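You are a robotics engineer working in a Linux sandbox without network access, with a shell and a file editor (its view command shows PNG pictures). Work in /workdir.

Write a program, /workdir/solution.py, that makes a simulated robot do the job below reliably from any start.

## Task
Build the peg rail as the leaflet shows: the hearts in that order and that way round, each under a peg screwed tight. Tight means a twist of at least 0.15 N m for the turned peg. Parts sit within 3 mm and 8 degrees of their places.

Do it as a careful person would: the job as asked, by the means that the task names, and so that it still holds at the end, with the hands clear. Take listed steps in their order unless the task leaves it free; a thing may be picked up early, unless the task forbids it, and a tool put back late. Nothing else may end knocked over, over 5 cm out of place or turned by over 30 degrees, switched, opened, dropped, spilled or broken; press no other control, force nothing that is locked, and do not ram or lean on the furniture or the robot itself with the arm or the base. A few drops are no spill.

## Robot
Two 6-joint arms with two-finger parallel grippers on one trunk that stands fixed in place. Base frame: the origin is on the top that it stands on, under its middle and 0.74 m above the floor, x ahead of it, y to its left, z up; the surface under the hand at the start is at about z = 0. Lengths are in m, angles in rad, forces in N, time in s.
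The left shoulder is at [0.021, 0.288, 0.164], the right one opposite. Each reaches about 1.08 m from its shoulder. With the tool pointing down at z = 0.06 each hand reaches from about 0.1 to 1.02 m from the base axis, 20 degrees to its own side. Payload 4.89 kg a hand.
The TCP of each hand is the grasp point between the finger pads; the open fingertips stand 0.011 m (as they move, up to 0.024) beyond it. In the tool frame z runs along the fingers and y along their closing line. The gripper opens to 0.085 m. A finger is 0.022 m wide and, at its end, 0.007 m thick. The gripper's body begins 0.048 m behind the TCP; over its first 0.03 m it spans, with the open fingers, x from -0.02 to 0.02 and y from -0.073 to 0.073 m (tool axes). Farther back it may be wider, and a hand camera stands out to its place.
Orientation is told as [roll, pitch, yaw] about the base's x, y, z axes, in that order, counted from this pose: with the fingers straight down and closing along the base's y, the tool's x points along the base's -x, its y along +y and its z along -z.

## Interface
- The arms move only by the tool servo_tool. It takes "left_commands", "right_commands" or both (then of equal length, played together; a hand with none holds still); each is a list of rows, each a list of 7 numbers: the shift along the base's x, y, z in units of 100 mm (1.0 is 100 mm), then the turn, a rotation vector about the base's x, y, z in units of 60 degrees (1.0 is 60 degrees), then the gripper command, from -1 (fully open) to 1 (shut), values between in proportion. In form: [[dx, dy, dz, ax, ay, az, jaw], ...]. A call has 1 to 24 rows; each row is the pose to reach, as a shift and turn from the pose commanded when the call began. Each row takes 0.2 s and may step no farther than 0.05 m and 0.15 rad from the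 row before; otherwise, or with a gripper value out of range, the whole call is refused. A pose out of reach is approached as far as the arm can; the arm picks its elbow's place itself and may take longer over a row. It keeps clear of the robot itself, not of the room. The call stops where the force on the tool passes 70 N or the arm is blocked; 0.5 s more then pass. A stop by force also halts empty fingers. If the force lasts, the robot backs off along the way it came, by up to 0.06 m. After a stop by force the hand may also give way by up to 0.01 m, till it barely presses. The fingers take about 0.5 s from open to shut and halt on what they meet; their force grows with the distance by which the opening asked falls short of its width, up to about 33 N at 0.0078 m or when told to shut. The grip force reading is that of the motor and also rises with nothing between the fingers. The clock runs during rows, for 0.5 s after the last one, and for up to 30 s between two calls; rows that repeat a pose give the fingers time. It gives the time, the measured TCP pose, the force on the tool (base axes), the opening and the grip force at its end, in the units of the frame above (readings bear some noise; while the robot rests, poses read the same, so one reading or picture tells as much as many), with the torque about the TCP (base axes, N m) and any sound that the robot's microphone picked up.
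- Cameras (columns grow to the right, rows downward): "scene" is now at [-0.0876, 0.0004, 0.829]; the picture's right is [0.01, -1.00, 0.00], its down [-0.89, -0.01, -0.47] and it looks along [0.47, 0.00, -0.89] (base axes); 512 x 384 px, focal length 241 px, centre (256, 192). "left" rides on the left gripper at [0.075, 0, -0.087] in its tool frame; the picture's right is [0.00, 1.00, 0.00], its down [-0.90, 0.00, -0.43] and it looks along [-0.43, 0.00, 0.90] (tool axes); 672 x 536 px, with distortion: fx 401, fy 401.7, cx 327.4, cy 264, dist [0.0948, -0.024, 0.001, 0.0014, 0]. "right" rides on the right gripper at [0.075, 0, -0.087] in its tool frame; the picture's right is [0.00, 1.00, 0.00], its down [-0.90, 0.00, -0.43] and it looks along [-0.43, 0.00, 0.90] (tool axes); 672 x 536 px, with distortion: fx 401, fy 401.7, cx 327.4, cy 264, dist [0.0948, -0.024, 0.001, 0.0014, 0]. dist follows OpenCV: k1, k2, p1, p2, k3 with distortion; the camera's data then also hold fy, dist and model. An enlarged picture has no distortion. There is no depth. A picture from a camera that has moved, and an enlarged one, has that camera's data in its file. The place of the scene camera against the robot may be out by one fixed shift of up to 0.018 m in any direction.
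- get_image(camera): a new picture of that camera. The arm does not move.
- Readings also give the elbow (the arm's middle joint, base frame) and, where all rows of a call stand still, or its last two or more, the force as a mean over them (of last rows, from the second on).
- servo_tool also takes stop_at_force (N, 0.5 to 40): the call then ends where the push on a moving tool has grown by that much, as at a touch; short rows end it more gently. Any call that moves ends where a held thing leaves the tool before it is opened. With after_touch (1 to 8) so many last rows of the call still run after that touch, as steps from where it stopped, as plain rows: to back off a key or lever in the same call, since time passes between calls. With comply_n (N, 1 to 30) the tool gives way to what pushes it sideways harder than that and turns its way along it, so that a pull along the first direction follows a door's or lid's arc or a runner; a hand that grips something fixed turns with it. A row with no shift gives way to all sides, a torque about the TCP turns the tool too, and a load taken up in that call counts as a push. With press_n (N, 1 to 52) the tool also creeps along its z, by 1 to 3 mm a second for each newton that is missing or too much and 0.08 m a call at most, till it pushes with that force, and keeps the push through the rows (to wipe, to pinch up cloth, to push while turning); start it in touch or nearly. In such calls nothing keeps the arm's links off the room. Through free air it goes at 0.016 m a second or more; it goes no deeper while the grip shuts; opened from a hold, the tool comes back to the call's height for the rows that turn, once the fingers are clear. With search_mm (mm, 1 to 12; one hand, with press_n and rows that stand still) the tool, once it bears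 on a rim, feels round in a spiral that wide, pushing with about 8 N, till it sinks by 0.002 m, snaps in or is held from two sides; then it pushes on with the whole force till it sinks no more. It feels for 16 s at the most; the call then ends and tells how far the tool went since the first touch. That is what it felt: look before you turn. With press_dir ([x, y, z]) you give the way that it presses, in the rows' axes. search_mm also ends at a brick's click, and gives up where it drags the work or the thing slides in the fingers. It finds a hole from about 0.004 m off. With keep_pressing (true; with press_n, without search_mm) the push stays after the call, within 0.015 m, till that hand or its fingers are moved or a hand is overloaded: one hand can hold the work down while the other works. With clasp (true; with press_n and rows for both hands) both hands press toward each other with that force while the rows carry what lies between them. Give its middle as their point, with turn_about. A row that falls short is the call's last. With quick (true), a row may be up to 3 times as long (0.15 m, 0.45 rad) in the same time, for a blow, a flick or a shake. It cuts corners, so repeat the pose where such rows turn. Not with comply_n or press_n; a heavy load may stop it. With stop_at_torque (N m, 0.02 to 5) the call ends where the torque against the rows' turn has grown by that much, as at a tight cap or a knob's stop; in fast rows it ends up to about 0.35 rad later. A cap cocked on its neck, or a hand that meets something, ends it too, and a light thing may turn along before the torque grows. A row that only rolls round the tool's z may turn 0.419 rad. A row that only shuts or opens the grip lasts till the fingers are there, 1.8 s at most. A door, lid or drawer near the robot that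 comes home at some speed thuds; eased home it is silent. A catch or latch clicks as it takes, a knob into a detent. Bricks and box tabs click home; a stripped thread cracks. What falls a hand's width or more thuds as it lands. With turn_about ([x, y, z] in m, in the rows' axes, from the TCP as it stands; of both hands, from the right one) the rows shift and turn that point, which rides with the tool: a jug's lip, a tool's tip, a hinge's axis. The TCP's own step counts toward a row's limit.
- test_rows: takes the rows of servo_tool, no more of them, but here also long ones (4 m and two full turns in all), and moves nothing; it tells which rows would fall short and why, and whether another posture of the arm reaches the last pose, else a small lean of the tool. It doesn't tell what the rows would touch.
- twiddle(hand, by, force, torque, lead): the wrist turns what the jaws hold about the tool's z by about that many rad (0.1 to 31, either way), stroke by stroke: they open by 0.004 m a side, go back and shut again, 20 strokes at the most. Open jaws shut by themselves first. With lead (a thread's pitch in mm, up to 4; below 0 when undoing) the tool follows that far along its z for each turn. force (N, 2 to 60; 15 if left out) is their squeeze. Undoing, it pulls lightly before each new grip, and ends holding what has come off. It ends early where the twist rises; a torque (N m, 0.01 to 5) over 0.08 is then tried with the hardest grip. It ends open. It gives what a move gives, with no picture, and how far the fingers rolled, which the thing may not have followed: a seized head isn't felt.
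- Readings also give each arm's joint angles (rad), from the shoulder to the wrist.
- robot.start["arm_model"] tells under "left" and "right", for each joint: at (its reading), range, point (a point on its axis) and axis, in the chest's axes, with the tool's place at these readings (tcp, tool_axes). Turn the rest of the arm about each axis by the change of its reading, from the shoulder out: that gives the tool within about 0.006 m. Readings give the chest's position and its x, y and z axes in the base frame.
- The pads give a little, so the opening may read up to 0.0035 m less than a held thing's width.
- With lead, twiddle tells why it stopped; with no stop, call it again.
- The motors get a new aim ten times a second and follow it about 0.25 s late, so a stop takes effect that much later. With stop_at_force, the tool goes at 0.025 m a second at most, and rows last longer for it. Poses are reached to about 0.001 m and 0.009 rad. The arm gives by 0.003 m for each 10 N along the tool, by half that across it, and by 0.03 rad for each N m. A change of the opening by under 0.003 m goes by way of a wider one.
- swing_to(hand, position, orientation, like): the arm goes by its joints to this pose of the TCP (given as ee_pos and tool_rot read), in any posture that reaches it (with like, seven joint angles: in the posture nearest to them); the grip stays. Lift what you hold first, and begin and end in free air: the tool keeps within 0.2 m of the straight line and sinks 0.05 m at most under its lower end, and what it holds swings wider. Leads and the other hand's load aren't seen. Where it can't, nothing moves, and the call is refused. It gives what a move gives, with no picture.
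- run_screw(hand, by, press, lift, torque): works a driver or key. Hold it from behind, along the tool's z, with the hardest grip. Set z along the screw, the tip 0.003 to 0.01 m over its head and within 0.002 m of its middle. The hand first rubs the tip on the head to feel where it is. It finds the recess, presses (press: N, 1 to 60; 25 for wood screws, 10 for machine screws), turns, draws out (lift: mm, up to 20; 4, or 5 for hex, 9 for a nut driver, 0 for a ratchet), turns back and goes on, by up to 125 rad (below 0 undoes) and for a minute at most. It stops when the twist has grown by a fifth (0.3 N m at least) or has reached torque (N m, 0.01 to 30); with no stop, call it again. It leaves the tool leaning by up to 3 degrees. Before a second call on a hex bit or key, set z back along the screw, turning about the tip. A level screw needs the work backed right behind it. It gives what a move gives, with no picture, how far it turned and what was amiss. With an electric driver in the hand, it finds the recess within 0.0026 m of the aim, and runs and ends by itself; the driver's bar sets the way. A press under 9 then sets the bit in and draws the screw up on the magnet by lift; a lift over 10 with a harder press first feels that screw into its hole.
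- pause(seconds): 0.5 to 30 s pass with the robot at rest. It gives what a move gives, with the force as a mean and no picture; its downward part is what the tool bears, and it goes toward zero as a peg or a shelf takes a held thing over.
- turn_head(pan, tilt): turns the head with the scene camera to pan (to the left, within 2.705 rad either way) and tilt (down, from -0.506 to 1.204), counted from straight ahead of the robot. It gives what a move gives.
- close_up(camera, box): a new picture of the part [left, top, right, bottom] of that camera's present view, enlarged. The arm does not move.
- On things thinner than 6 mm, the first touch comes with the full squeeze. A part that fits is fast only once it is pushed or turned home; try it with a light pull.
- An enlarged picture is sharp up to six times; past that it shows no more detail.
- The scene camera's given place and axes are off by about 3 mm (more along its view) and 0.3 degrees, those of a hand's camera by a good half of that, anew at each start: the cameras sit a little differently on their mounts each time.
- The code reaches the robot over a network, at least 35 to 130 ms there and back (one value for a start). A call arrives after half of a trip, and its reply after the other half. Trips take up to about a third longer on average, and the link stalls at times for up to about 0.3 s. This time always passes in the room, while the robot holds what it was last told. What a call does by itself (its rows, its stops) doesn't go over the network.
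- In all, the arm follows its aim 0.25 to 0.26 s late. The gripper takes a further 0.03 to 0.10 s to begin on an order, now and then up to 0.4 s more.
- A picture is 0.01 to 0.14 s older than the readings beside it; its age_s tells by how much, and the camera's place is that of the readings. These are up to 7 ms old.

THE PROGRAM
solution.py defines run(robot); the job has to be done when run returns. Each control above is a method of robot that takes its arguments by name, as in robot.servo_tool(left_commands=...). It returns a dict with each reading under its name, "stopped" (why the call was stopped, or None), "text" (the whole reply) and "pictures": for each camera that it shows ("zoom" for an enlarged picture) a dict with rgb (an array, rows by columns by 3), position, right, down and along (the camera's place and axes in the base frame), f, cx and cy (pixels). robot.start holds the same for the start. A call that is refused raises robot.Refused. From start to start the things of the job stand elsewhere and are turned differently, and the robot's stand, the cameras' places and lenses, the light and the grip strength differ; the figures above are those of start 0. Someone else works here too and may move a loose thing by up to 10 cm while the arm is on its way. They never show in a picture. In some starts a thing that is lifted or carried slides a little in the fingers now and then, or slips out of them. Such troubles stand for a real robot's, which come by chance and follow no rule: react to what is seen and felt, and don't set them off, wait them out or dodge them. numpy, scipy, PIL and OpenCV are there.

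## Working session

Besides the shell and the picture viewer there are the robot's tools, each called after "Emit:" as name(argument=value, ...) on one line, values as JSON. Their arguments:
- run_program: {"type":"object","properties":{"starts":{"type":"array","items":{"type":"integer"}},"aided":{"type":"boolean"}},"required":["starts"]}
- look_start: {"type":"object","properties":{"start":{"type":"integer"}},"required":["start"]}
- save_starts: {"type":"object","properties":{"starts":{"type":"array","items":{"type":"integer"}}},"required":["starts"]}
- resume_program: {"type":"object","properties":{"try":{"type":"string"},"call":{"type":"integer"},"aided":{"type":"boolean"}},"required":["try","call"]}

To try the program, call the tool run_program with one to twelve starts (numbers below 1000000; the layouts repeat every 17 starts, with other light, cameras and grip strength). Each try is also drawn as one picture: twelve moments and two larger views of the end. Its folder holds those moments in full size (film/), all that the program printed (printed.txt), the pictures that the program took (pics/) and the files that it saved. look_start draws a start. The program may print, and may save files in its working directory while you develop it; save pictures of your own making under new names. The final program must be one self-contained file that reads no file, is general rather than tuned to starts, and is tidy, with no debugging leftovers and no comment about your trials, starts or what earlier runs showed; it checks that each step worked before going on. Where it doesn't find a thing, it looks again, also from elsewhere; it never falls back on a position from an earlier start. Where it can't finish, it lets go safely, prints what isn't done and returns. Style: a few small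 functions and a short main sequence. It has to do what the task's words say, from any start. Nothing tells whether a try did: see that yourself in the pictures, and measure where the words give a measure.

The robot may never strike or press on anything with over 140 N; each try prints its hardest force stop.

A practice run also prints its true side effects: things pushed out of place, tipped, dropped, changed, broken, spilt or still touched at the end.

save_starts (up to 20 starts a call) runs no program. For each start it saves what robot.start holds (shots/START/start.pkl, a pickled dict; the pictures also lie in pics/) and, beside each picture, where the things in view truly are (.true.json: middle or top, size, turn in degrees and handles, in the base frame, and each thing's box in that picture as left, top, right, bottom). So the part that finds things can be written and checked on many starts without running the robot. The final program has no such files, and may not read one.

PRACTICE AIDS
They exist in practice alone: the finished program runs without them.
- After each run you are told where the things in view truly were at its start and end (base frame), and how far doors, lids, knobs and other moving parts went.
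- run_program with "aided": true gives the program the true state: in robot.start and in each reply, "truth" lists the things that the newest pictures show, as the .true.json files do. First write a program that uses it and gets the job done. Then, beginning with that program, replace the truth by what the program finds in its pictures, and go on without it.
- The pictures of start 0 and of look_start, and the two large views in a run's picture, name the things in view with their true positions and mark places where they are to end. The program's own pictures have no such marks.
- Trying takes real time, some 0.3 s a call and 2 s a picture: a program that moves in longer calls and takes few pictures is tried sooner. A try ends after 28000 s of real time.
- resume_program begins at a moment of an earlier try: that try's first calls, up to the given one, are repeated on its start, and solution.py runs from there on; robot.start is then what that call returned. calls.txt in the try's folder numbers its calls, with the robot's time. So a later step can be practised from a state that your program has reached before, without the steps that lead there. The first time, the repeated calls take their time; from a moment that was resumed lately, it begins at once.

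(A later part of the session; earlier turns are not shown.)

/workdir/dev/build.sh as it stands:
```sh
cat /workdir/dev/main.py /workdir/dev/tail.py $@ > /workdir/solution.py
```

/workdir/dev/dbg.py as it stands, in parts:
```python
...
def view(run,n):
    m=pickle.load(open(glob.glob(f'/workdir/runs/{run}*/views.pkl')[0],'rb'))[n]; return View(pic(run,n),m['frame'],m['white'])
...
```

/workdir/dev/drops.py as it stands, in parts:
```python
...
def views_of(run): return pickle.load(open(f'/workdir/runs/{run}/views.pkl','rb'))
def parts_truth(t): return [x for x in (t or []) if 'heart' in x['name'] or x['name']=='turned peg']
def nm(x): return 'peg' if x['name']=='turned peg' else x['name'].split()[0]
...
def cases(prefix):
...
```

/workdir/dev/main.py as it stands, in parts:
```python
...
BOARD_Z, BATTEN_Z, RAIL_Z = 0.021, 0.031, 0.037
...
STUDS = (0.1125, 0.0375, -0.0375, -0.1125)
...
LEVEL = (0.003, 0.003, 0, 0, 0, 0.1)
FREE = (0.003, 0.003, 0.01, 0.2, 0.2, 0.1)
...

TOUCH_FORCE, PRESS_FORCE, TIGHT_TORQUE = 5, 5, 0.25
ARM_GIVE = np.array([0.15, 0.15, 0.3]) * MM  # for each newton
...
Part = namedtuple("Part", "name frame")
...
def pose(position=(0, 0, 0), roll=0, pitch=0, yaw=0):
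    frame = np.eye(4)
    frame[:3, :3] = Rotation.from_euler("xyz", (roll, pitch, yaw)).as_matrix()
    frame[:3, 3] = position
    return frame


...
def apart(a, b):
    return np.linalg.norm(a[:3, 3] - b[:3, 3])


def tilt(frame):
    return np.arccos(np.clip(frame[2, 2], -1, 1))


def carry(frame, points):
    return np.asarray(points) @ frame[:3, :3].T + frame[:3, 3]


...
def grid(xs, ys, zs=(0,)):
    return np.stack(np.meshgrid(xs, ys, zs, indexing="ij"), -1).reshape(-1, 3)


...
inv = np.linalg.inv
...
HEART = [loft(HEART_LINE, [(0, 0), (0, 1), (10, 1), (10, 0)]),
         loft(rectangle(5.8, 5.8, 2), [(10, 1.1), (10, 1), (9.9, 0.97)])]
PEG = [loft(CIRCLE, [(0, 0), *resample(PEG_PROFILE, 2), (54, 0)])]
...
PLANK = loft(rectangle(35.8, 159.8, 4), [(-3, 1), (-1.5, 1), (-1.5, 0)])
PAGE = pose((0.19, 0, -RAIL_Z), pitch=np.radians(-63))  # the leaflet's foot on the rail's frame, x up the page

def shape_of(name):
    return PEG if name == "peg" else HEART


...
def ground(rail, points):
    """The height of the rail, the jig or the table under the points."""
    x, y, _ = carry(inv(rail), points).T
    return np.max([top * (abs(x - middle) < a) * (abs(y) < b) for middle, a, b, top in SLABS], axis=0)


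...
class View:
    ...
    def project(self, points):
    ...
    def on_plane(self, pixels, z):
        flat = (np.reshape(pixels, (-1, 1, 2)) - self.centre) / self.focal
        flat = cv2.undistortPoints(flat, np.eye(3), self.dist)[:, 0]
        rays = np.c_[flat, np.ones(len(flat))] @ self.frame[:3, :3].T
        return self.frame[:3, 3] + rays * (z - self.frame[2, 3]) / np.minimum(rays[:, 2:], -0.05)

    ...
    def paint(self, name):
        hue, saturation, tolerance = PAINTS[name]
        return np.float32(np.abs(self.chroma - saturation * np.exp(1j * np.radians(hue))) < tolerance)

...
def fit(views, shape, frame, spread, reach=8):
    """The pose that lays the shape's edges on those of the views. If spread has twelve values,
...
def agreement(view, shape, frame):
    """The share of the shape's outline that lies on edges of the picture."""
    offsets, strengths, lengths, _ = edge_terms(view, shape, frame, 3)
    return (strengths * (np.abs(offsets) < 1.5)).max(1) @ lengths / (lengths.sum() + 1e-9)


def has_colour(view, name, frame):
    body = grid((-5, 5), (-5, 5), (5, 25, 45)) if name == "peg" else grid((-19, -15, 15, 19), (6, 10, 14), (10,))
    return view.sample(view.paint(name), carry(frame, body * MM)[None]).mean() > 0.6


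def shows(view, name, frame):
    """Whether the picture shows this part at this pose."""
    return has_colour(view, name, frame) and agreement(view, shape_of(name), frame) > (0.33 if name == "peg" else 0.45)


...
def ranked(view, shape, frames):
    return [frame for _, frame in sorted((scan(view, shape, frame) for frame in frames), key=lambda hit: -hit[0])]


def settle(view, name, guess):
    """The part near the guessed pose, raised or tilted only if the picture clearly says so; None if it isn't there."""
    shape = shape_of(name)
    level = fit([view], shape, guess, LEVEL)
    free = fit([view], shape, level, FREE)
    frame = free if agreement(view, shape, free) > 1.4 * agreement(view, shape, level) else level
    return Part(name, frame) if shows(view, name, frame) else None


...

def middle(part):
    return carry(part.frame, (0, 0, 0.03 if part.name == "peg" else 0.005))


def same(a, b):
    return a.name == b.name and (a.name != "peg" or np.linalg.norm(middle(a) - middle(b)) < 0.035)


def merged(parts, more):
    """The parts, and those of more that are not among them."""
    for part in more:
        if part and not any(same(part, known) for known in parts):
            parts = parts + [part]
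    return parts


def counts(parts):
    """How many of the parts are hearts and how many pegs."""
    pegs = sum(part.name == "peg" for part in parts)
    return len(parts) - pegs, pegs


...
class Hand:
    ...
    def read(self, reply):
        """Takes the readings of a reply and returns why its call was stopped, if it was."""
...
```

View /workdir/m.png

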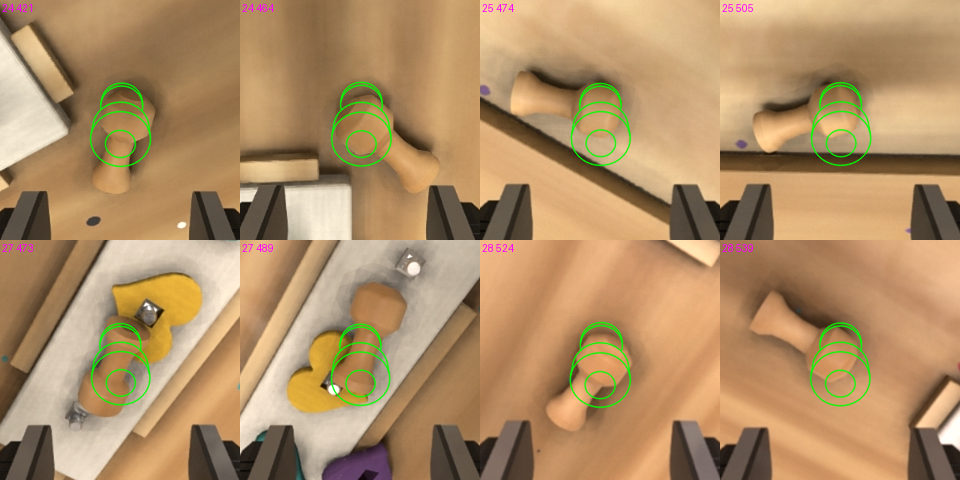

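```bash
cd /workdir/dev; cp main.py main_v3.py; cat > ed.py <<'EOF'
s=open('/workdir/dev/main.py').read()
def rep(a,b,n=1):
    global s
    assert s.count(a)==n,(a,s.count(a))
    s=s.replace(a,b)
def between(a,b,new):
    global s
    i=s.index(a); j=s.index(b,i); s=s[:i]+new+s[j:]
def save(): open('/workdir/dev/main.py','w').write(s)
EOF
python3 - <<'EOF'
exec(open('ed.py').read())
between("def settle(","def middle(",'''def refine(view, name, guess):
    """The pose near the guess, raised or tilted only if the picture clearly says so, and its agreement."""
    level = fit([view], shape_of(name), guess, LEVEL)
    free = fit([view], shape_of(name), level, FREE)
    scores = [agreement(view, shape_of(name), frame) for frame in (level, free)]
    return (free, scores[1]) if scores[1] > scores[0] + 0.08 else (level, scores[0])


def resting(view, rail, pixel, posture, anchor):
    """The pose of a part that rests on the ground in this posture, with its anchor point showing at the pixel."""
    point = carry(posture, anchor)
    place = view.on_plane(pixel, BOARD_Z + point[2])[0]
    return pose(view.on_plane(pixel, ground(rail, place) + point[2])[0] - point) @ posture


def postures(name):
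    """The ways in which a part may come to rest, each with the points of it that may have caught the eye."""
    if name == "peg":
        lying = [pose(yaw=yaw) @ LYING for yaw in np.radians(range(0, 360, 15))]
        return product([np.eye(4)] + lying, grid((0,), (0,), (0.012, 0.028, 0.043)))
    turns = np.radians(range(0, 360, 20))
    leaning = [pose((0, 0, 0.024 * np.sin(lean)), pitch=lean, yaw=side) @ pose(yaw=spin)
               for lean, side, spin in product((0.35, 0.75, 1.5), turns[::2], turns)]
    return product(leaning, [(0, 0.002, 0.005)])


def identify(view, rail, name, guess):
    """The part that shows about where the guess has it, in the posture that fits best; None if it isn't there."""
    frame, score = refine(view, name, guess)
    if score < SURE[name == "peg"]:
        pixel = view.project(middle(Part(name, frame)))
        others = ranked(view, shape_of(name), [resting(view, rail, pixel, *way) for way in postures(name)])
        other, better = max((refine(view, name, other) for other in others[:6]), key=lambda hit: hit[1])
        frame = other if better > score + 0.08 else frame
    return Part(name, frame) if shows(view, name, frame) else None


def find_hearts(view, rail, colours):
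    found = []
    for colour in colours:
        _, _, stats, centres = cv2.connectedComponentsWithStats(np.uint8(view.paint(colour)))
        for pixels, centre, place in zip(stats[1:, cv2.CC_STAT_AREA], centres[1:], view.on_plane(centres, BOARD_Z)[1:]):
            area = pixels * (apart(pose(place), view.frame) / view.focal[0]) ** 2
            if 3e-4 < area < 5e-3 and carry(inv(rail @ PAGE), place)[2] > 0:
                flat = [resting(view, rail, centre, pose(yaw=yaw), (0, 0, 0.005)) for yaw in np.radians(range(0, 360, 12))]
                found.append(identify(view, rail, colour, ranked(view, HEART, flat)[0]))
    return found


def find_pegs(view, rail, known, thorough):
    """The known parts and the further pegs in the view. A thorough search follows up faint signs too."""
    rows, columns = view.rgb.shape[:2]
    pixels = grid(range(20, columns, 40), range(20, rows, 36))[:, :2]
    pixels = pixels[carry(inv(rail @ PAGE), view.on_plane(pixels, BOARD_Z))[:, 2] > -0.03]
    guesses = ranked(view, PEG, [resting(view, rail, pixel, np.eye(4), (0, 0, 0.03)) for pixel in pixels])
    for guess in [rail @ pose((0, y, 0.014)) for y in STUDS] + guesses[:30]:
        if counts(known)[1] < len(STUDS) and not any(same(Part("peg", guess), part) for part in known):
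            if has_colour(view, "peg", guess) and (thorough or shows(view, "peg", refine(view, "peg", guess)[0])):
                known = merged(known, [identify(view, rail, "peg", guess)])
    return known


''')
rep('''PAGE = pose(''','''LYING = pose((0, 0, 0.0114), pitch=1.52)  # a peg on its side, its head toward x
PAGE = pose(''')
rep('''TOUCH_FORCE, PRESS''','''# The share of a heart's and of a peg's outline that has to lie on edges: at the least, and to leave no doubt.
SEEN, SURE = (0.45, 0.33), (0.7, 0.55)

TOUCH_FORCE, PRESS''')
rep('''> (0.33 if name == "peg" else 0.45)''','''> SEEN[name == "peg"]''')
save()
EOF
cat > t_id.py <<'EOF'
from drops import *
import time, multiprocessing as mp
def err(p,T):
    c=carry(p.frame,(0,0,0.027 if p.name=='peg' else 0.005))
    T=[x for x in T if nm(x)==p.name]
    if not T: return 999,0,None
    x=min(T,key=lambda x:np.linalg.norm(c-x['centre'])); t=np.degrees(tilt(p.frame))
    dt=t-x['tilt'] if p.name=='peg' else min(t,180-t)-min(x['tilt'],180-x['tilt'])
    return np.linalg.norm(c-x['centre'])*1e3,dt,x
def job(a):
    i,s,n=a; v=view(s['run'],n); T=parts_truth(views_of(s['run'])[n]['truth']); t=time.process_time()
    if s['name']=='peg':
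        F=find_pegs(v,s['rail'],[],False); how='quick'
        if not any(np.linalg.norm(middle(p)-s['c'])<0.03 for p in F): F=find_pegs(v,s['rail'],F,True); how='thorough'
    else: F=[p for p in find_hearts(v,s['rail'],[s['name']]) if p]; how=''
    o=f"{i} {s['name']} t{s['x']['tilt']} #{n} px{v.project(s['c']).astype(int)} {how}:"
    hit=False
    for p in F:
        e,dt,x=err(p,T); me=np.linalg.norm(middle(p)-s['c'])<0.03; hit|=me
        if me or e>4: o+=f" [{'*' if me else ''}e{e:.1f} dt{dt:.0f} a{agreement(v,shape_of(p.name),p.frame):.2f}]"
    return o+('' if hit else ' MISSED')+f" {time.process_time()-t:.0f}s"
if __name__=='__main__':
    CS=cases(sys.argv[1])
    with mp.Pool(2) as P:
        for o in P.imap(job,[(i,s,n) for i,s in enumerate(CS) for n in s['views'][:2]]): print(o)
EOF
OMP_NUM_THREADS=1 python3 t_id.py 017_
```

```text
0 peg t87 #268 px[-122  162] thorough: MISSED 1s
0 peg t87 #272 px[268 168] thorough: [*e1.9 dt0 a0.57] 2s
1 peg t87 #328 px[325 194] quick: [*e1.0 dt0 a0.54] 1s
1 peg t87 #332 px[694 191] thorough: MISSED 1s
2 peg t91 #454 px[-20 293] thorough: [e13.1 dt5 a0.60] MISSED 4s
2 peg t91 #458 px[312 296] quick: [*e1.6 dt-4 a0.51] 1s
3 red t24 #51 px[207 186] : [*e14.6 dt-2 a0.74] 0s
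3 red t24 #55 px[565 186] : [*e13.5 dt-2 a0.71] 8s
4 peg t87 #365 px[ 67 -50] thorough: MISSED 2s
4 peg t87 #369 px[496 -39] thorough: MISSED 3s
5 red t23 #418 px[208 188] : [*e13.6 dt-2 a0.75] 0s
5 red t23 #422 px[566 187] : [*e11.4 dt-2 a0.72] 7s
6 red t14 #448 px[213 200] : [*e12.2 dt-1 a0.71] 0s
6 red t14 #452 px[562 204] : [*e6.0 dt-1 a0.72] 8s
7 peg t87 #448 px[233 139] thorough: MISSED 3s
7 peg t87 #452 px[628 141] thorough: MISSED 2s
8 yellow t8 #171 px[ 91 144] : [*e8.3 dt-8 a0.63] 2s
8 yellow t8 #175 px[486 138] : [*e17.7 dt1 a0.74] 0s
9 purple t90 #258 px[ 28 122] : MISSED 2s
9 purple t90 #262 px[435 117] : MISSED 2s
10 purple t180 #567 px[ 17 110] : MISSED 2s
10 purple t180 #571 px[422 106] : [*e0.5 dt0 a0.74] 0s
11 peg t87 #567 px[167 260] thorough: [*e1.7 dt0 a0.55] 2s
11 peg t87 #571 px[500 256] thorough: MISSED 2s
12 purple t21 #222 px[133 134] : [*e3.4 dt-0 a0.62] 2s
12 purple t21 #226 px[533 132] : [*e11.8 dt7 a0.68] 2s
13 purple t23 #381 px[137  77] : MISSED 2s
13 purple t23 #385 px[543  71] : [*e7.1 dt-0 a0.76] 0s
14 peg t100 #423 px[ 41 135] quick: [e6.1 dt0 a0.68] [*e7.8 dt-90 a0.40] 1s
14 peg t100 #427 px[445 137] thorough: [e28.1 dt-92 a0.41] MISSED 2s
15 red t27 #51 px[188  73] : MISSED 2s
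15 red t27 #55 px[598  65] : MISSED 8s
16 purple t12 #251 px[ -2 141] : MISSED 2s
16 purple t12 #255 px[397 142] : [*e6.2 dt-12 a0.68] 2s
17 red t25 #488 px[192  69] : [*e3.8 dt-2 a0.73] 0s
17 red t25 #492 px[600  60] : [*e5.7 dt-1 a0.66] 8s
18 peg t87 #514 px[-155  128] thorough: MISSED 2s
18 peg t87 #518 px[248 137] quick: [*e1.0 dt0 a0.65] 1s
19 red t35 #54 px[273 133] : [*e2.8 dt-3 a0.84] 0s
19 red t35 #58 px[675 133] : MISSED 7s
```

```bash
cd /workdir/dev; ls; wc -l main.py main_v2.py main_v3.py; cat main.py | sed -n 1,420p
```

```text
arm.py
build.sh
cam.py
crop.py
dbg.py
drops.py
ds.py
ed.py
exp1.py
f.sh
lib0.py
main.py
main_v1.py
main_v2.py
main_v3.py
mounts.pkl
o2.txt
pegS.pkl
see.py
t_cal.py
t_find.py
t_find2.py
t_geo.py
t_held.py
t_id.py
t_leaf.py
t_main.py
t_parts.py
t_pegheld.py
t_tilt.py
t_view.py
t_x.py
tail.py
v.py
x1.py
xdrop.py
   942 main.py
   884 main_v2.py
   917 main_v3.py
  2743 total
"""Builds the peg rail: reads the leaflet, sets the hearts on their studs and screws a peg tight on each.

A pose is a 4 x 4 matrix in the base frame. A hand's pose is the identity when its fingers point down and
close along y. A part's origin is the middle of its hole on its underside; a heart's tip points along -y.
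"""
from collections import namedtuple
from itertools import product

import cv2
import numpy as np
from scipy.spatial.transform import Rotation

# The kit: lengths in m, outlines and profiles in mm.
MM = 0.001
BOARD_Z, BATTEN_Z, RAIL_Z = 0.021, 0.031, 0.037
SLABS = ((0, 0.036, 0.16, RAIL_Z), (0, 0.048, 0.11, BATTEN_Z), (0, 0.02, 0.172, BATTEN_Z),
         (0.04, 0.15, 0.36, BOARD_Z))  # rail, battens, board: middle's x, half sizes in x and y, top
STUDS = (0.1125, 0.0375, -0.0375, -0.1125)
STUD_HEIGHT, HEART_HEIGHT, PEG_WIDTH, THREAD_PITCH = 0.0187, 0.010, 0.027, 1.25
HALF_HEART = np.array([(0, -22.5), (0.7, -22.3), (1.25, -21.85), (2.27, -20.17), (5.4, -16.5), (10.3, -12), (18, -5.3),
                       (22.2, -0.65), (24.85, 4), (25.8, 8.7), (24.85, 13.55), (22.25, 17.4), (18, 20.4),
                       (13.3, 21.55), (9.2, 21.1), (5.65, 19.35), (2.65, 16.55), (1.1, 14.15), (0, 13.67)])
PEG_PROFILE = [(0, 11.4), (5.4, 11.4), (11.4, 7.9), (20.5, 6.8), (30.7, 7.4), (37, 13.3), (49.5, 13.3), (54, 6.5)]
COLOURS = ("red", "yellow", "teal", "purple")
PAINTS = {"red": (354, 0.70, 0.25), "yellow": (45, 0.70, 0.15), "teal": (185, 0.58, 0.25),
          "purple": (272, 0.45, 0.25), "peg": (30, 0.43, 0.25)}  # hue, saturation, tolerance

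# How far a pose may be off before a fit: shifts along and turns about x, y, z.
LEVEL = (0.003, 0.003, 0, 0, 0, 0.1)
FREE = (0.003, 0.003, 0.01, 0.2, 0.2, 0.1)
IN_HAND = (0.003, 0.002, 0.003, 0.05, 0.1, 0.05)
MOUNT = (0.002, 0.002, 0.002, 0.004, 0.004, 0.004)

# The share of a heart's and of a peg's outline that has to lie on edges: at the least, and to leave no doubt.
SEEN, SURE = (0.45, 0.33), (0.7, 0.55)

TOUCH_FORCE, PRESS_FORCE, TIGHT_TORQUE = 5, 5, 0.25
ARM_GIVE = np.array([0.15, 0.15, 0.3]) * MM  # for each newton
ATTEMPTS = 8

Part = namedtuple("Part", "name frame")
Grasp = namedtuple("Grasp", "hand part held width")  # held: the part's pose in the hand's frame


class Trouble(Exception):
    """A step did not work."""


# Geometry

def pose(position=(0, 0, 0), roll=0, pitch=0, yaw=0):
    frame = np.eye(4)
    frame[:3, :3] = Rotation.from_euler("xyz", (roll, pitch, yaw)).as_matrix()
    frame[:3, 3] = position
    return frame


def coordinates(frame):
    """x, y, z, roll, pitch and yaw of a pose."""
    return np.r_[frame[:3, 3], Rotation.from_matrix(frame[:3, :3]).as_euler("xyz")]


def up(height):
    return pose((0, 0, height))


def at_height(frame, z):
    return up(z - frame[2, 3]) @ frame


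def nudge(frame, change):
    """The pose shifted by change[:3] and turned about its own origin by change[3:], in the outer axes."""
    moved = pose((0, 0, 0), *change[3:]) @ frame
    moved[:3, 3] = frame[:3, 3] + change[:3]
    return moved


def apart(a, b):
    return np.linalg.norm(a[:3, 3] - b[:3, 3])


def tilt(frame):
    return np.arccos(np.clip(frame[2, 2], -1, 1))


def carry(frame, points):
    return np.asarray(points) @ frame[:3, :3].T + frame[:3, 3]


def unit(vectors):
    return vectors / (np.linalg.norm(vectors, axis=-1, keepdims=True) + 1e-12)


def grid(xs, ys, zs=(0,)):
    return np.stack(np.meshgrid(xs, ys, zs, indexing="ij"), -1).reshape(-1, 3)


def resample(line, step):
    line = np.asarray(line, float)
    cuts = np.ceil(np.linalg.norm(np.diff(line, axis=0), axis=1) / step).astype(int)
    return np.vstack([np.linspace(a, b, n, endpoint=False) for a, b, n in zip(line, line[1:], cuts)] + [line[-1]])


def rectangle(a, b, step):
    return resample([(a, b), (-a, b), (-a, -b), (a, -b), (a, b)], step)[:-1]


def loft(outline, profile):
    """A solid as a stack of rings: the outline, scaled at each (height, scale) of the profile."""
    return np.array([np.c_[outline * scale, np.full(len(outline), height)] for height, scale in profile]) * MM


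# A shape is a list of solids.
inv = np.linalg.inv
CIRCLE = np.array([(np.cos(t), np.sin(t)) for t in np.radians(range(0, 360, 8))])
HEART_LINE = resample(np.vstack([HALF_HEART, HALF_HEART[-2::-1] * (-1, 1)]), 2)[:-1]
HEART = [loft(HEART_LINE, [(0, 0), (0, 1), (10, 1), (10, 0)]),
         loft(rectangle(5.8, 5.8, 2), [(10, 1.1), (10, 1), (9.9, 0.97)])]
PEG = [loft(CIRCLE, [(0, 0), *resample(PEG_PROFILE, 2), (54, 0)])]
SHANK = loft(CIRCLE, [*resample([(10, 4), (17.5, 4), (18.7, 3)], 1), (18.7, 0)])
FOOT = loft(rectangle(5.45, 5.45, 1), [(0, 0), (0, 1), (6, 1), (7.5, 0.75)])
PLANK = loft(rectangle(35.8, 159.8, 4), [(-3, 1), (-1.5, 1), (-1.5, 0)])
LYING = pose((0, 0, 0.0114), pitch=1.52)  # a peg on its side, its head toward x
PAGE = pose((0.19, 0, -RAIL_Z), pitch=np.radians(-63))  # the leaflet's foot on the rail's frame, x up the page


def shape_of(name):
    return PEG if name == "peg" else HEART


def rail_shape(hearts=0, pegs=0):
    """What shows of the rail with so many hearts and pegs on it."""
    return [PLANK] + [FOOT + (0, y, 0) for y in STUDS[hearts:]] + [SHANK + (0, y, 0) for y in STUDS[pegs:]]


def ground(rail, points):
    """The height of the rail, the jig or the table under the points."""
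    x, y, _ = carry(inv(rail), points).T
    return np.max([top * (abs(x - middle) < a) * (abs(y) < b) for middle, a, b, top in SLABS], axis=0)


def visible_edges(shape, eye):
    """Middles and spans of the shape's outlines and creases as seen from eye, all in the shape's frame."""
    middles, spans, discs = [], [], []
    for rings in shape:
        around, rise = np.roll(rings, -1, 1) - rings, np.diff(rings, axis=0)
        normal = unit(np.cross(around[1:] + around[:-1], rise + np.roll(rise, -1, 1)))
        front = (normal * (eye - rings[1:])).sum(-1) > 0
        bend = (normal[1:] * normal[:-1]).sum(-1)
        crease = (bend < 0.88) & (bend > 0.2)
        rim, side = (front[1:] != front[:-1]) | (front[1:] & crease), front != np.roll(front, 1, 1)
        middles += [(rings + around / 2)[1:-1][rim], (rings[:-1] + rise / 2)[side]]
        spans += [around[1:-1][rim], rise[side]]
        if rings.shape[1] == len(CIRCLE):
            discs += list(np.c_[rings.mean(1), rings[:, 0, 0] - rings[..., 0].mean(1)])
    middles, spans, discs = np.vstack(middles), np.vstack(spans), np.reshape(discs, (-1, 4))
    rays = eye - middles
    share = (discs[:, 2] - middles[:, 2:]) / rays[:, 2:]
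    off_axis = np.linalg.norm(middles[:, None, :2] + share[..., None] * rays[:, None, :2] - discs[:, :2], axis=-1)
    seen = ~((share > 1e-3) & (off_axis < discs[:, 3] - 0.1 * MM)).any(1)
    return middles[seen], spans[seen]


# Seeing

def camera_pose(picture):
    frame = pose(picture["position"])
    frame[:3, :3] = np.transpose([picture[axis] for axis in ("right", "down", "along")])
    return frame


class View:
    """A picture with its camera's pose, the edges in it and its colours."""

    def __init__(self, picture, frame, white=1.0):
        self.frame, self.rgb = frame, picture["rgb"]
        self.focal = np.array([picture["f"], picture.get("fy", picture["f"])])
        self.centre = np.array([picture["cx"], picture["cy"]]) - 0.5
        self.dist = np.array(picture.get("dist", np.zeros(5)), float)
        smooth = cv2.GaussianBlur(self.rgb.astype(np.float32), (0, 0), 1)
        dy, dx = np.gradient(smooth - cv2.GaussianBlur(smooth, (0, 0), 4), axis=(0, 1))
        xx, yy, xy = (dx * dx).sum(-1), (dy * dy).sum(-1), (dx * dy).sum(-1)
        scale = xx + yy + 2 * np.median(xx + yy) + 1e-3
        self.edges = np.dstack([(xx - yy) / scale, 2 * xy / scale, np.sqrt(xx + yy)])
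        hue, saturation, value = cv2.split(cv2.cvtColor(np.float32(smooth / white), cv2.COLOR_RGB2HSV))
        self.chroma = saturation * np.exp(1j * np.radians(hue)) * (value > 0.1)

    def project(self, points):
        local = carry(inv(self.frame), points)
        x, y = np.moveaxis(np.clip(local[..., :2] / np.maximum(local[..., 2:], MM), -1.3, 1.3), -1, 0)
        k1, k2, p1, p2, k3 = self.dist
        r2 = x * x + y * y
        gain = 1 + r2 * (k1 + r2 * (k2 + r2 * k3))
        bent = [x * gain + 2 * p1 * x * y + p2 * (r2 + 2 * x * x), y * gain + p1 * (r2 + 2 * y * y) + 2 * p2 * x * y]
        return np.stack(bent, -1) * self.focal + self.centre

    def on_plane(self, pixels, z):
        flat = (np.reshape(pixels, (-1, 1, 2)) - self.centre) / self.focal
        flat = cv2.undistortPoints(flat, np.eye(3), self.dist)[:, 0]
        rays = np.c_[flat, np.ones(len(flat))] @ self.frame[:3, :3].T
        return self.frame[:3, 3] + rays * (z - self.frame[2, 3]) / np.minimum(rays[:, 2:], -0.05)

    def sample(self, image, points):
        """The image at an array (rows by columns) of points; 0 outside the picture."""
        return cv2.remap(image, np.float32(self.project(points)), None, cv2.INTER_LINEAR)

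    def paint(self, name):
        hue, saturation, tolerance = PAINTS[name]
        return np.float32(np.abs(self.chroma - saturation * np.exp(1j * np.radians(hue))) < tolerance)

    def outline(self, shape, frame):
        """Points on the shape's visible edges, with the edges' normals and lengths in the picture."""
        middles, spans = visible_edges(shape, carry(inv(frame), self.frame[:3, 3]))
        along = self.project(carry(frame, middles + spans / 2)) - self.project(carry(frame, middles - spans / 2))
        return carry(frame, middles), unit(along[:, ::-1] * (1, -1)), np.linalg.norm(along, axis=1)

    def edge_match(self, pixels, normals):
        """For a row of pixels per normal: how well the picture's edges agree with it (-1 to 1), and their steepness."""
        field = cv2.remap(self.edges, np.float32(pixels), None, cv2.INTER_LINEAR)
        x, y = normals.T[..., None]
        return field[..., 0] * (x * x - y * y) + field[..., 1] * 2 * x * y, field[..., 2]


def edge_terms(view, shape, frame, reach):
    """For each outline point: the offsets and strengths of the edges within reach pixels of it, its length,
    and how it shifts with the shape's pose and with the camera's mount."""
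    points, normals, lengths = view.outline(shape, frame)
    steps = np.arange(-reach - 1, reach + 2)
    match, steep = view.edge_match(view.project(points)[:, None] + steps[:, None] * normals[:, None], normals)
    before, here, after = steep[:, :-2], steep[:, 1:-1], steep[:, 2:]
    peak = (here > before) & (here >= after) & (np.minimum(before, after) > 0)
    offsets = steps[1:-1] + peak * 0.5 * (before - after) / np.minimum(before - 2 * here + after, -1e-9)
    strengths = peak * np.maximum(match[:, 1:-1], 0) ** 2 * np.sqrt(here / (here.max(1, keepdims=True) + 1e-9))
    local = carry(inv(view.frame), points)
    slope = np.c_[normals, -(normals * local[:, :2]).sum(1) / local[:, 2]] * view.focal[0] / local[:, 2:]
    outer = slope @ view.frame[:3, :3].T
    shifts = np.c_[outer, np.cross(points - frame[:3, 3], outer), -slope, -np.cross(local, slope)]
    return offsets, strengths, np.minimum(lengths, 4), shifts


def fit(views, shape, frame, spread, reach=8):
    """The pose that lays the shape's edges on those of the views. If spread has twelve values,
    the views' common camera mount is corrected too."""
    spread, total = np.r_[spread, np.zeros(12 - len(spread))], np.zeros(12)
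    for reach in (reach, reach // 2 + 2, 4, 3):
        terms = [edge_terms(view, shape, frame, reach) for view in views]
        offsets, strengths, lengths, shifts = map(np.concatenate, zip(*terms))
        shifts, step = shifts * spread, np.zeros(12)
        for width in np.geomspace(reach / 2, 0.9, 12):
            weights = strengths * np.exp(-0.5 * ((offsets - (shifts @ step)[:, None]) / width) ** 2)
            weights *= (lengths / (weights.sum(1) + 0.15))[:, None] / (4 * width ** 2)
            step = np.linalg.solve(shifts.T * weights.sum(1) @ shifts + np.eye(12),
                                   shifts.T @ (weights * offsets).sum(1) - total)
        total += step
        frame = nudge(frame, (step * spread)[:6])
        for view in views:
            view.frame = view.frame @ nudge(np.eye(4), (step * spread)[6:])
    return frame


def agreement(view, shape, frame):
    """The share of the shape's outline that lies on edges of the picture."""
    offsets, strengths, lengths, _ = edge_terms(view, shape, frame, 3)
    return (strengths * (np.abs(offsets) < 1.5)).max(1) @ lengths / (lengths.sum() + 1e-9)


def has_colour(view, name, frame):
    body = grid((-5, 5), (-5, 5), (5, 25, 45)) if name == "peg" else grid((-19, -15, 15, 19), (6, 10, 14), (10,))
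    return view.sample(view.paint(name), carry(frame, body * MM)[None]).mean() > 0.6


def shows(view, name, frame):
    """Whether the picture shows this part at this pose."""
    return has_colour(view, name, frame) and agreement(view, shape_of(name), frame) > SEEN[name == "peg"]


def scan(view, shape, frame):
    """The best edge match among the pose's level shifts of up to about 22 pixels, and the pose that has it."""
    steps = np.arange(-22, 23, 2) * apart(frame, view.frame) / view.focal[0]
    shifts = grid(steps, steps)
    points, normals, lengths = view.outline(shape, frame)
    some = np.searchsorted(np.cumsum(lengths), np.linspace(0, lengths.sum(), 70, endpoint=False))
    scores = view.edge_match(view.project(points[some, None] + shifts), normals[some])[0].mean(0)
    return scores.max(), pose(shifts[scores.argmax()]) @ frame


def ranked(view, shape, frames):
    return [frame for _, frame in sorted((scan(view, shape, frame) for frame in frames), key=lambda hit: -hit[0])]


def refine(view, name, guess):
    """The pose near the guess, raised or tilted only if the picture clearly says so, and its agreement."""
    level = fit([view], shape_of(name), guess, LEVEL)
    free = fit([view], shape_of(name), level, FREE)
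    scores = [agreement(view, shape_of(name), frame) for frame in (level, free)]
    return (free, scores[1]) if scores[1] > scores[0] + 0.08 else (level, scores[0])


def resting(view, rail, pixel, posture, anchor):
    """The pose of a part that rests on the ground in this posture, with its anchor point showing at the pixel."""
    point = carry(posture, anchor)
    place = view.on_plane(pixel, BOARD_Z + point[2])[0]
    return pose(view.on_plane(pixel, ground(rail, place) + point[2])[0] - point) @ posture


def postures(name):
    """The ways in which a part may come to rest, each with the points of it that may have caught the eye."""
    if name == "peg":
        lying = [pose(yaw=yaw) @ LYING for yaw in np.radians(range(0, 360, 15))]
        return product([np.eye(4)] + lying, grid((0,), (0,), (0.012, 0.028, 0.043)))
    turns = np.radians(range(0, 360, 20))
    leaning = [pose((0, 0, 0.024 * np.sin(lean)), pitch=lean, yaw=side) @ pose(yaw=spin)
               for lean, side, spin in product((0.35, 0.75, 1.5), turns[::2], turns)]
    return product(leaning, [(0, 0.002, 0.005)])


def identify(view, rail, name, guess):
    """The part that shows about where the guess has it, in the posture that fits best; None if it isn't there."""
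    frame, score = refine(view, name, guess)
    if score < SURE[name == "peg"]:
        pixel = view.project(middle(Part(name, frame)))
        others = ranked(view, shape_of(name), [resting(view, rail, pixel, *way) for way in postures(name)])
        other, better = max((refine(view, name, other) for other in others[:6]), key=lambda hit: hit[1])
        frame = other if better > score + 0.08 else frame
    return Part(name, frame) if shows(view, name, frame) else None


def find_hearts(view, rail, colours):
    found = []
    for colour in colours:
        _, _, stats, centres = cv2.connectedComponentsWithStats(np.uint8(view.paint(colour)))
        for pixels, centre, place in zip(stats[1:, cv2.CC_STAT_AREA], centres[1:], view.on_plane(centres, BOARD_Z)[1:]):
            area = pixels * (apart(pose(place), view.frame) / view.focal[0]) ** 2
            if 3e-4 < area < 5e-3 and carry(inv(rail @ PAGE), place)[2] > 0:
                flat = [resting(view, rail, centre, pose(yaw=yaw), (0, 0, 0.005)) for yaw in np.radians(range(0, 360, 12))]
                found.append(identify(view, rail, colour, ranked(view, HEART, flat)[0]))
    return found


def find_pegs(view, rail, known, thorough):
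    """The known parts and the further pegs in the view. A thorough search follows up faint signs too."""
    rows, columns = view.rgb.shape[:2]
    pixels = grid(range(20, columns, 40), range(20, rows, 36))[:, :2]
    pixels = pixels[carry(inv(rail @ PAGE), view.on_plane(pixels, BOARD_Z))[:, 2] > -0.03]
    guesses = ranked(view, PEG, [resting(view, rail, pixel, np.eye(4), (0, 0, 0.03)) for pixel in pixels])
    for guess in [rail @ pose((0, y, 0.014)) for y in STUDS] + guesses[:30]:
        if counts(known)[1] < len(STUDS) and not any(same(Part("peg", guess), part) for part in known):
            if has_colour(view, "peg", guess) and (thorough or shows(view, "peg", refine(view, "peg", guess)[0])):
                known = merged(known, [identify(view, rail, "peg", guess)])
    return known


def middle(part):
    return carry(part.frame, (0, 0, 0.03 if part.name == "peg" else 0.005))


def same(a, b):
    return a.name == b.name and (a.name != "peg" or np.linalg.norm(middle(a) - middle(b)) < 0.035)


def merged(parts, more):
    """The parts, and those of more that are not among them."""
    for part in more:
        if part and not any(same(part, known) for known in parts):
            parts = parts + [part]
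    return parts


def counts(parts):
    """How many of the parts are hearts and how many pegs."""
    pegs = sum(part.name == "peg" for part in parts)
    return len(parts) - pegs, pegs


def flatten(view, image, plane, half_x, half_y, step):
    """The image laid out on a plane (rows along its x, columns along its y), and each cell's place in that plane."""
    xs, ys = np.arange(-half_x, half_x, step), np.arange(-half_y, half_y, step)
    cells = grid(xs, ys).reshape(len(xs), len(ys), 3)
    return view.sample(image, carry(plane, cells)), cells


def rough_rail(view):
    """The pose of a white bar of the rail's size, or None."""
    plane, step = pose((0.4, 0, RAIL_Z)), 0.002
    rgb, cells = flatten(view, view.rgb, plane, 0.3, 0.6, step)
    whiteness = cv2.blur(rgb[..., 2] ** 2.0 / (rgb.max(-1) + 1.0), (3, 3))
    for level in np.linspace(0.85, 0.4, 10) * whiteness.max():
        mask = cv2.morphologyEx(np.uint8(whiteness > level), cv2.MORPH_OPEN, np.ones((5, 5)))
        for contour in cv2.findContours(mask, cv2.RETR_EXTERNAL, cv2.CHAIN_APPROX_SIMPLE)[0]:
            corners = cv2.boxPoints(cv2.minAreaRect(np.float32(cells[contour[:, 0, 1], contour[:, 0, 0], :2])))
            across, along = sorted(np.diff(corners[:3], axis=0), key=np.linalg.norm)
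            size = np.linalg.norm([across, along], axis=1)
            if np.allclose(size, (0.072, 0.32), atol=0.015) and cv2.contourArea(contour) * step ** 2 > 0.019:
                return plane @ pose((*corners.mean(0), 0), yaw=-np.arctan(along[0] / along[1]))
    return None


def drawn_heart(scale, yaw):
    """A heart under its peg as the leaflet draws it from above, at scale cells a mm."""
    sheet = np.zeros((288, 288), np.float32)
    line = HEART_LINE @ pose(yaw=yaw)[:2, :2].T
    cv2.fillPoly(sheet, [np.int32(144 + 4 * line[:, ::-1])], 1)
    cv2.circle(sheet, (144, 144), 56, 0, -1)
    return cv2.resize(sheet, None, fx=scale / 4, fy=scale / 4, interpolation=cv2.INTER_AREA)


def read_top_view(view, page):
    """(colour, yaw) of the hearts in the leaflet's view from above, from left to right; None if it doesn't show."""
    drawings = [(drawn_heart(scale, yaw), yaw)
                for scale in (0.6, 0.7, 0.8, 0.9) for yaw in np.radians((-180, -90, 0, 90))]
    hearts = []
    for colour in COLOURS:
        sheet, cells = flatten(view, view.paint(colour), page, 0.07, 0.11, 0.0004)
        misfits = [(cv2.matchTemplate(sheet, drawing, cv2.TM_SQDIFF) / drawing.sum(), len(drawing), yaw)
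                   for drawing, yaw in drawings]
        misfit, size, yaw = min(misfits, key=lambda entry: entry[0].min())
        row, column = np.add(np.unravel_index(misfit.argmin(), misfit.shape), size // 2)
        hearts.append((*cells[row, column, 1::-1], misfit.min(), colour, yaw))
    ys, xs, misfits, colours, yaws = zip(*sorted(hearts, reverse=True))
    in_a_row = np.ptp(xs) < 0.003 and np.ptp(np.diff(ys)) < 0.003
```

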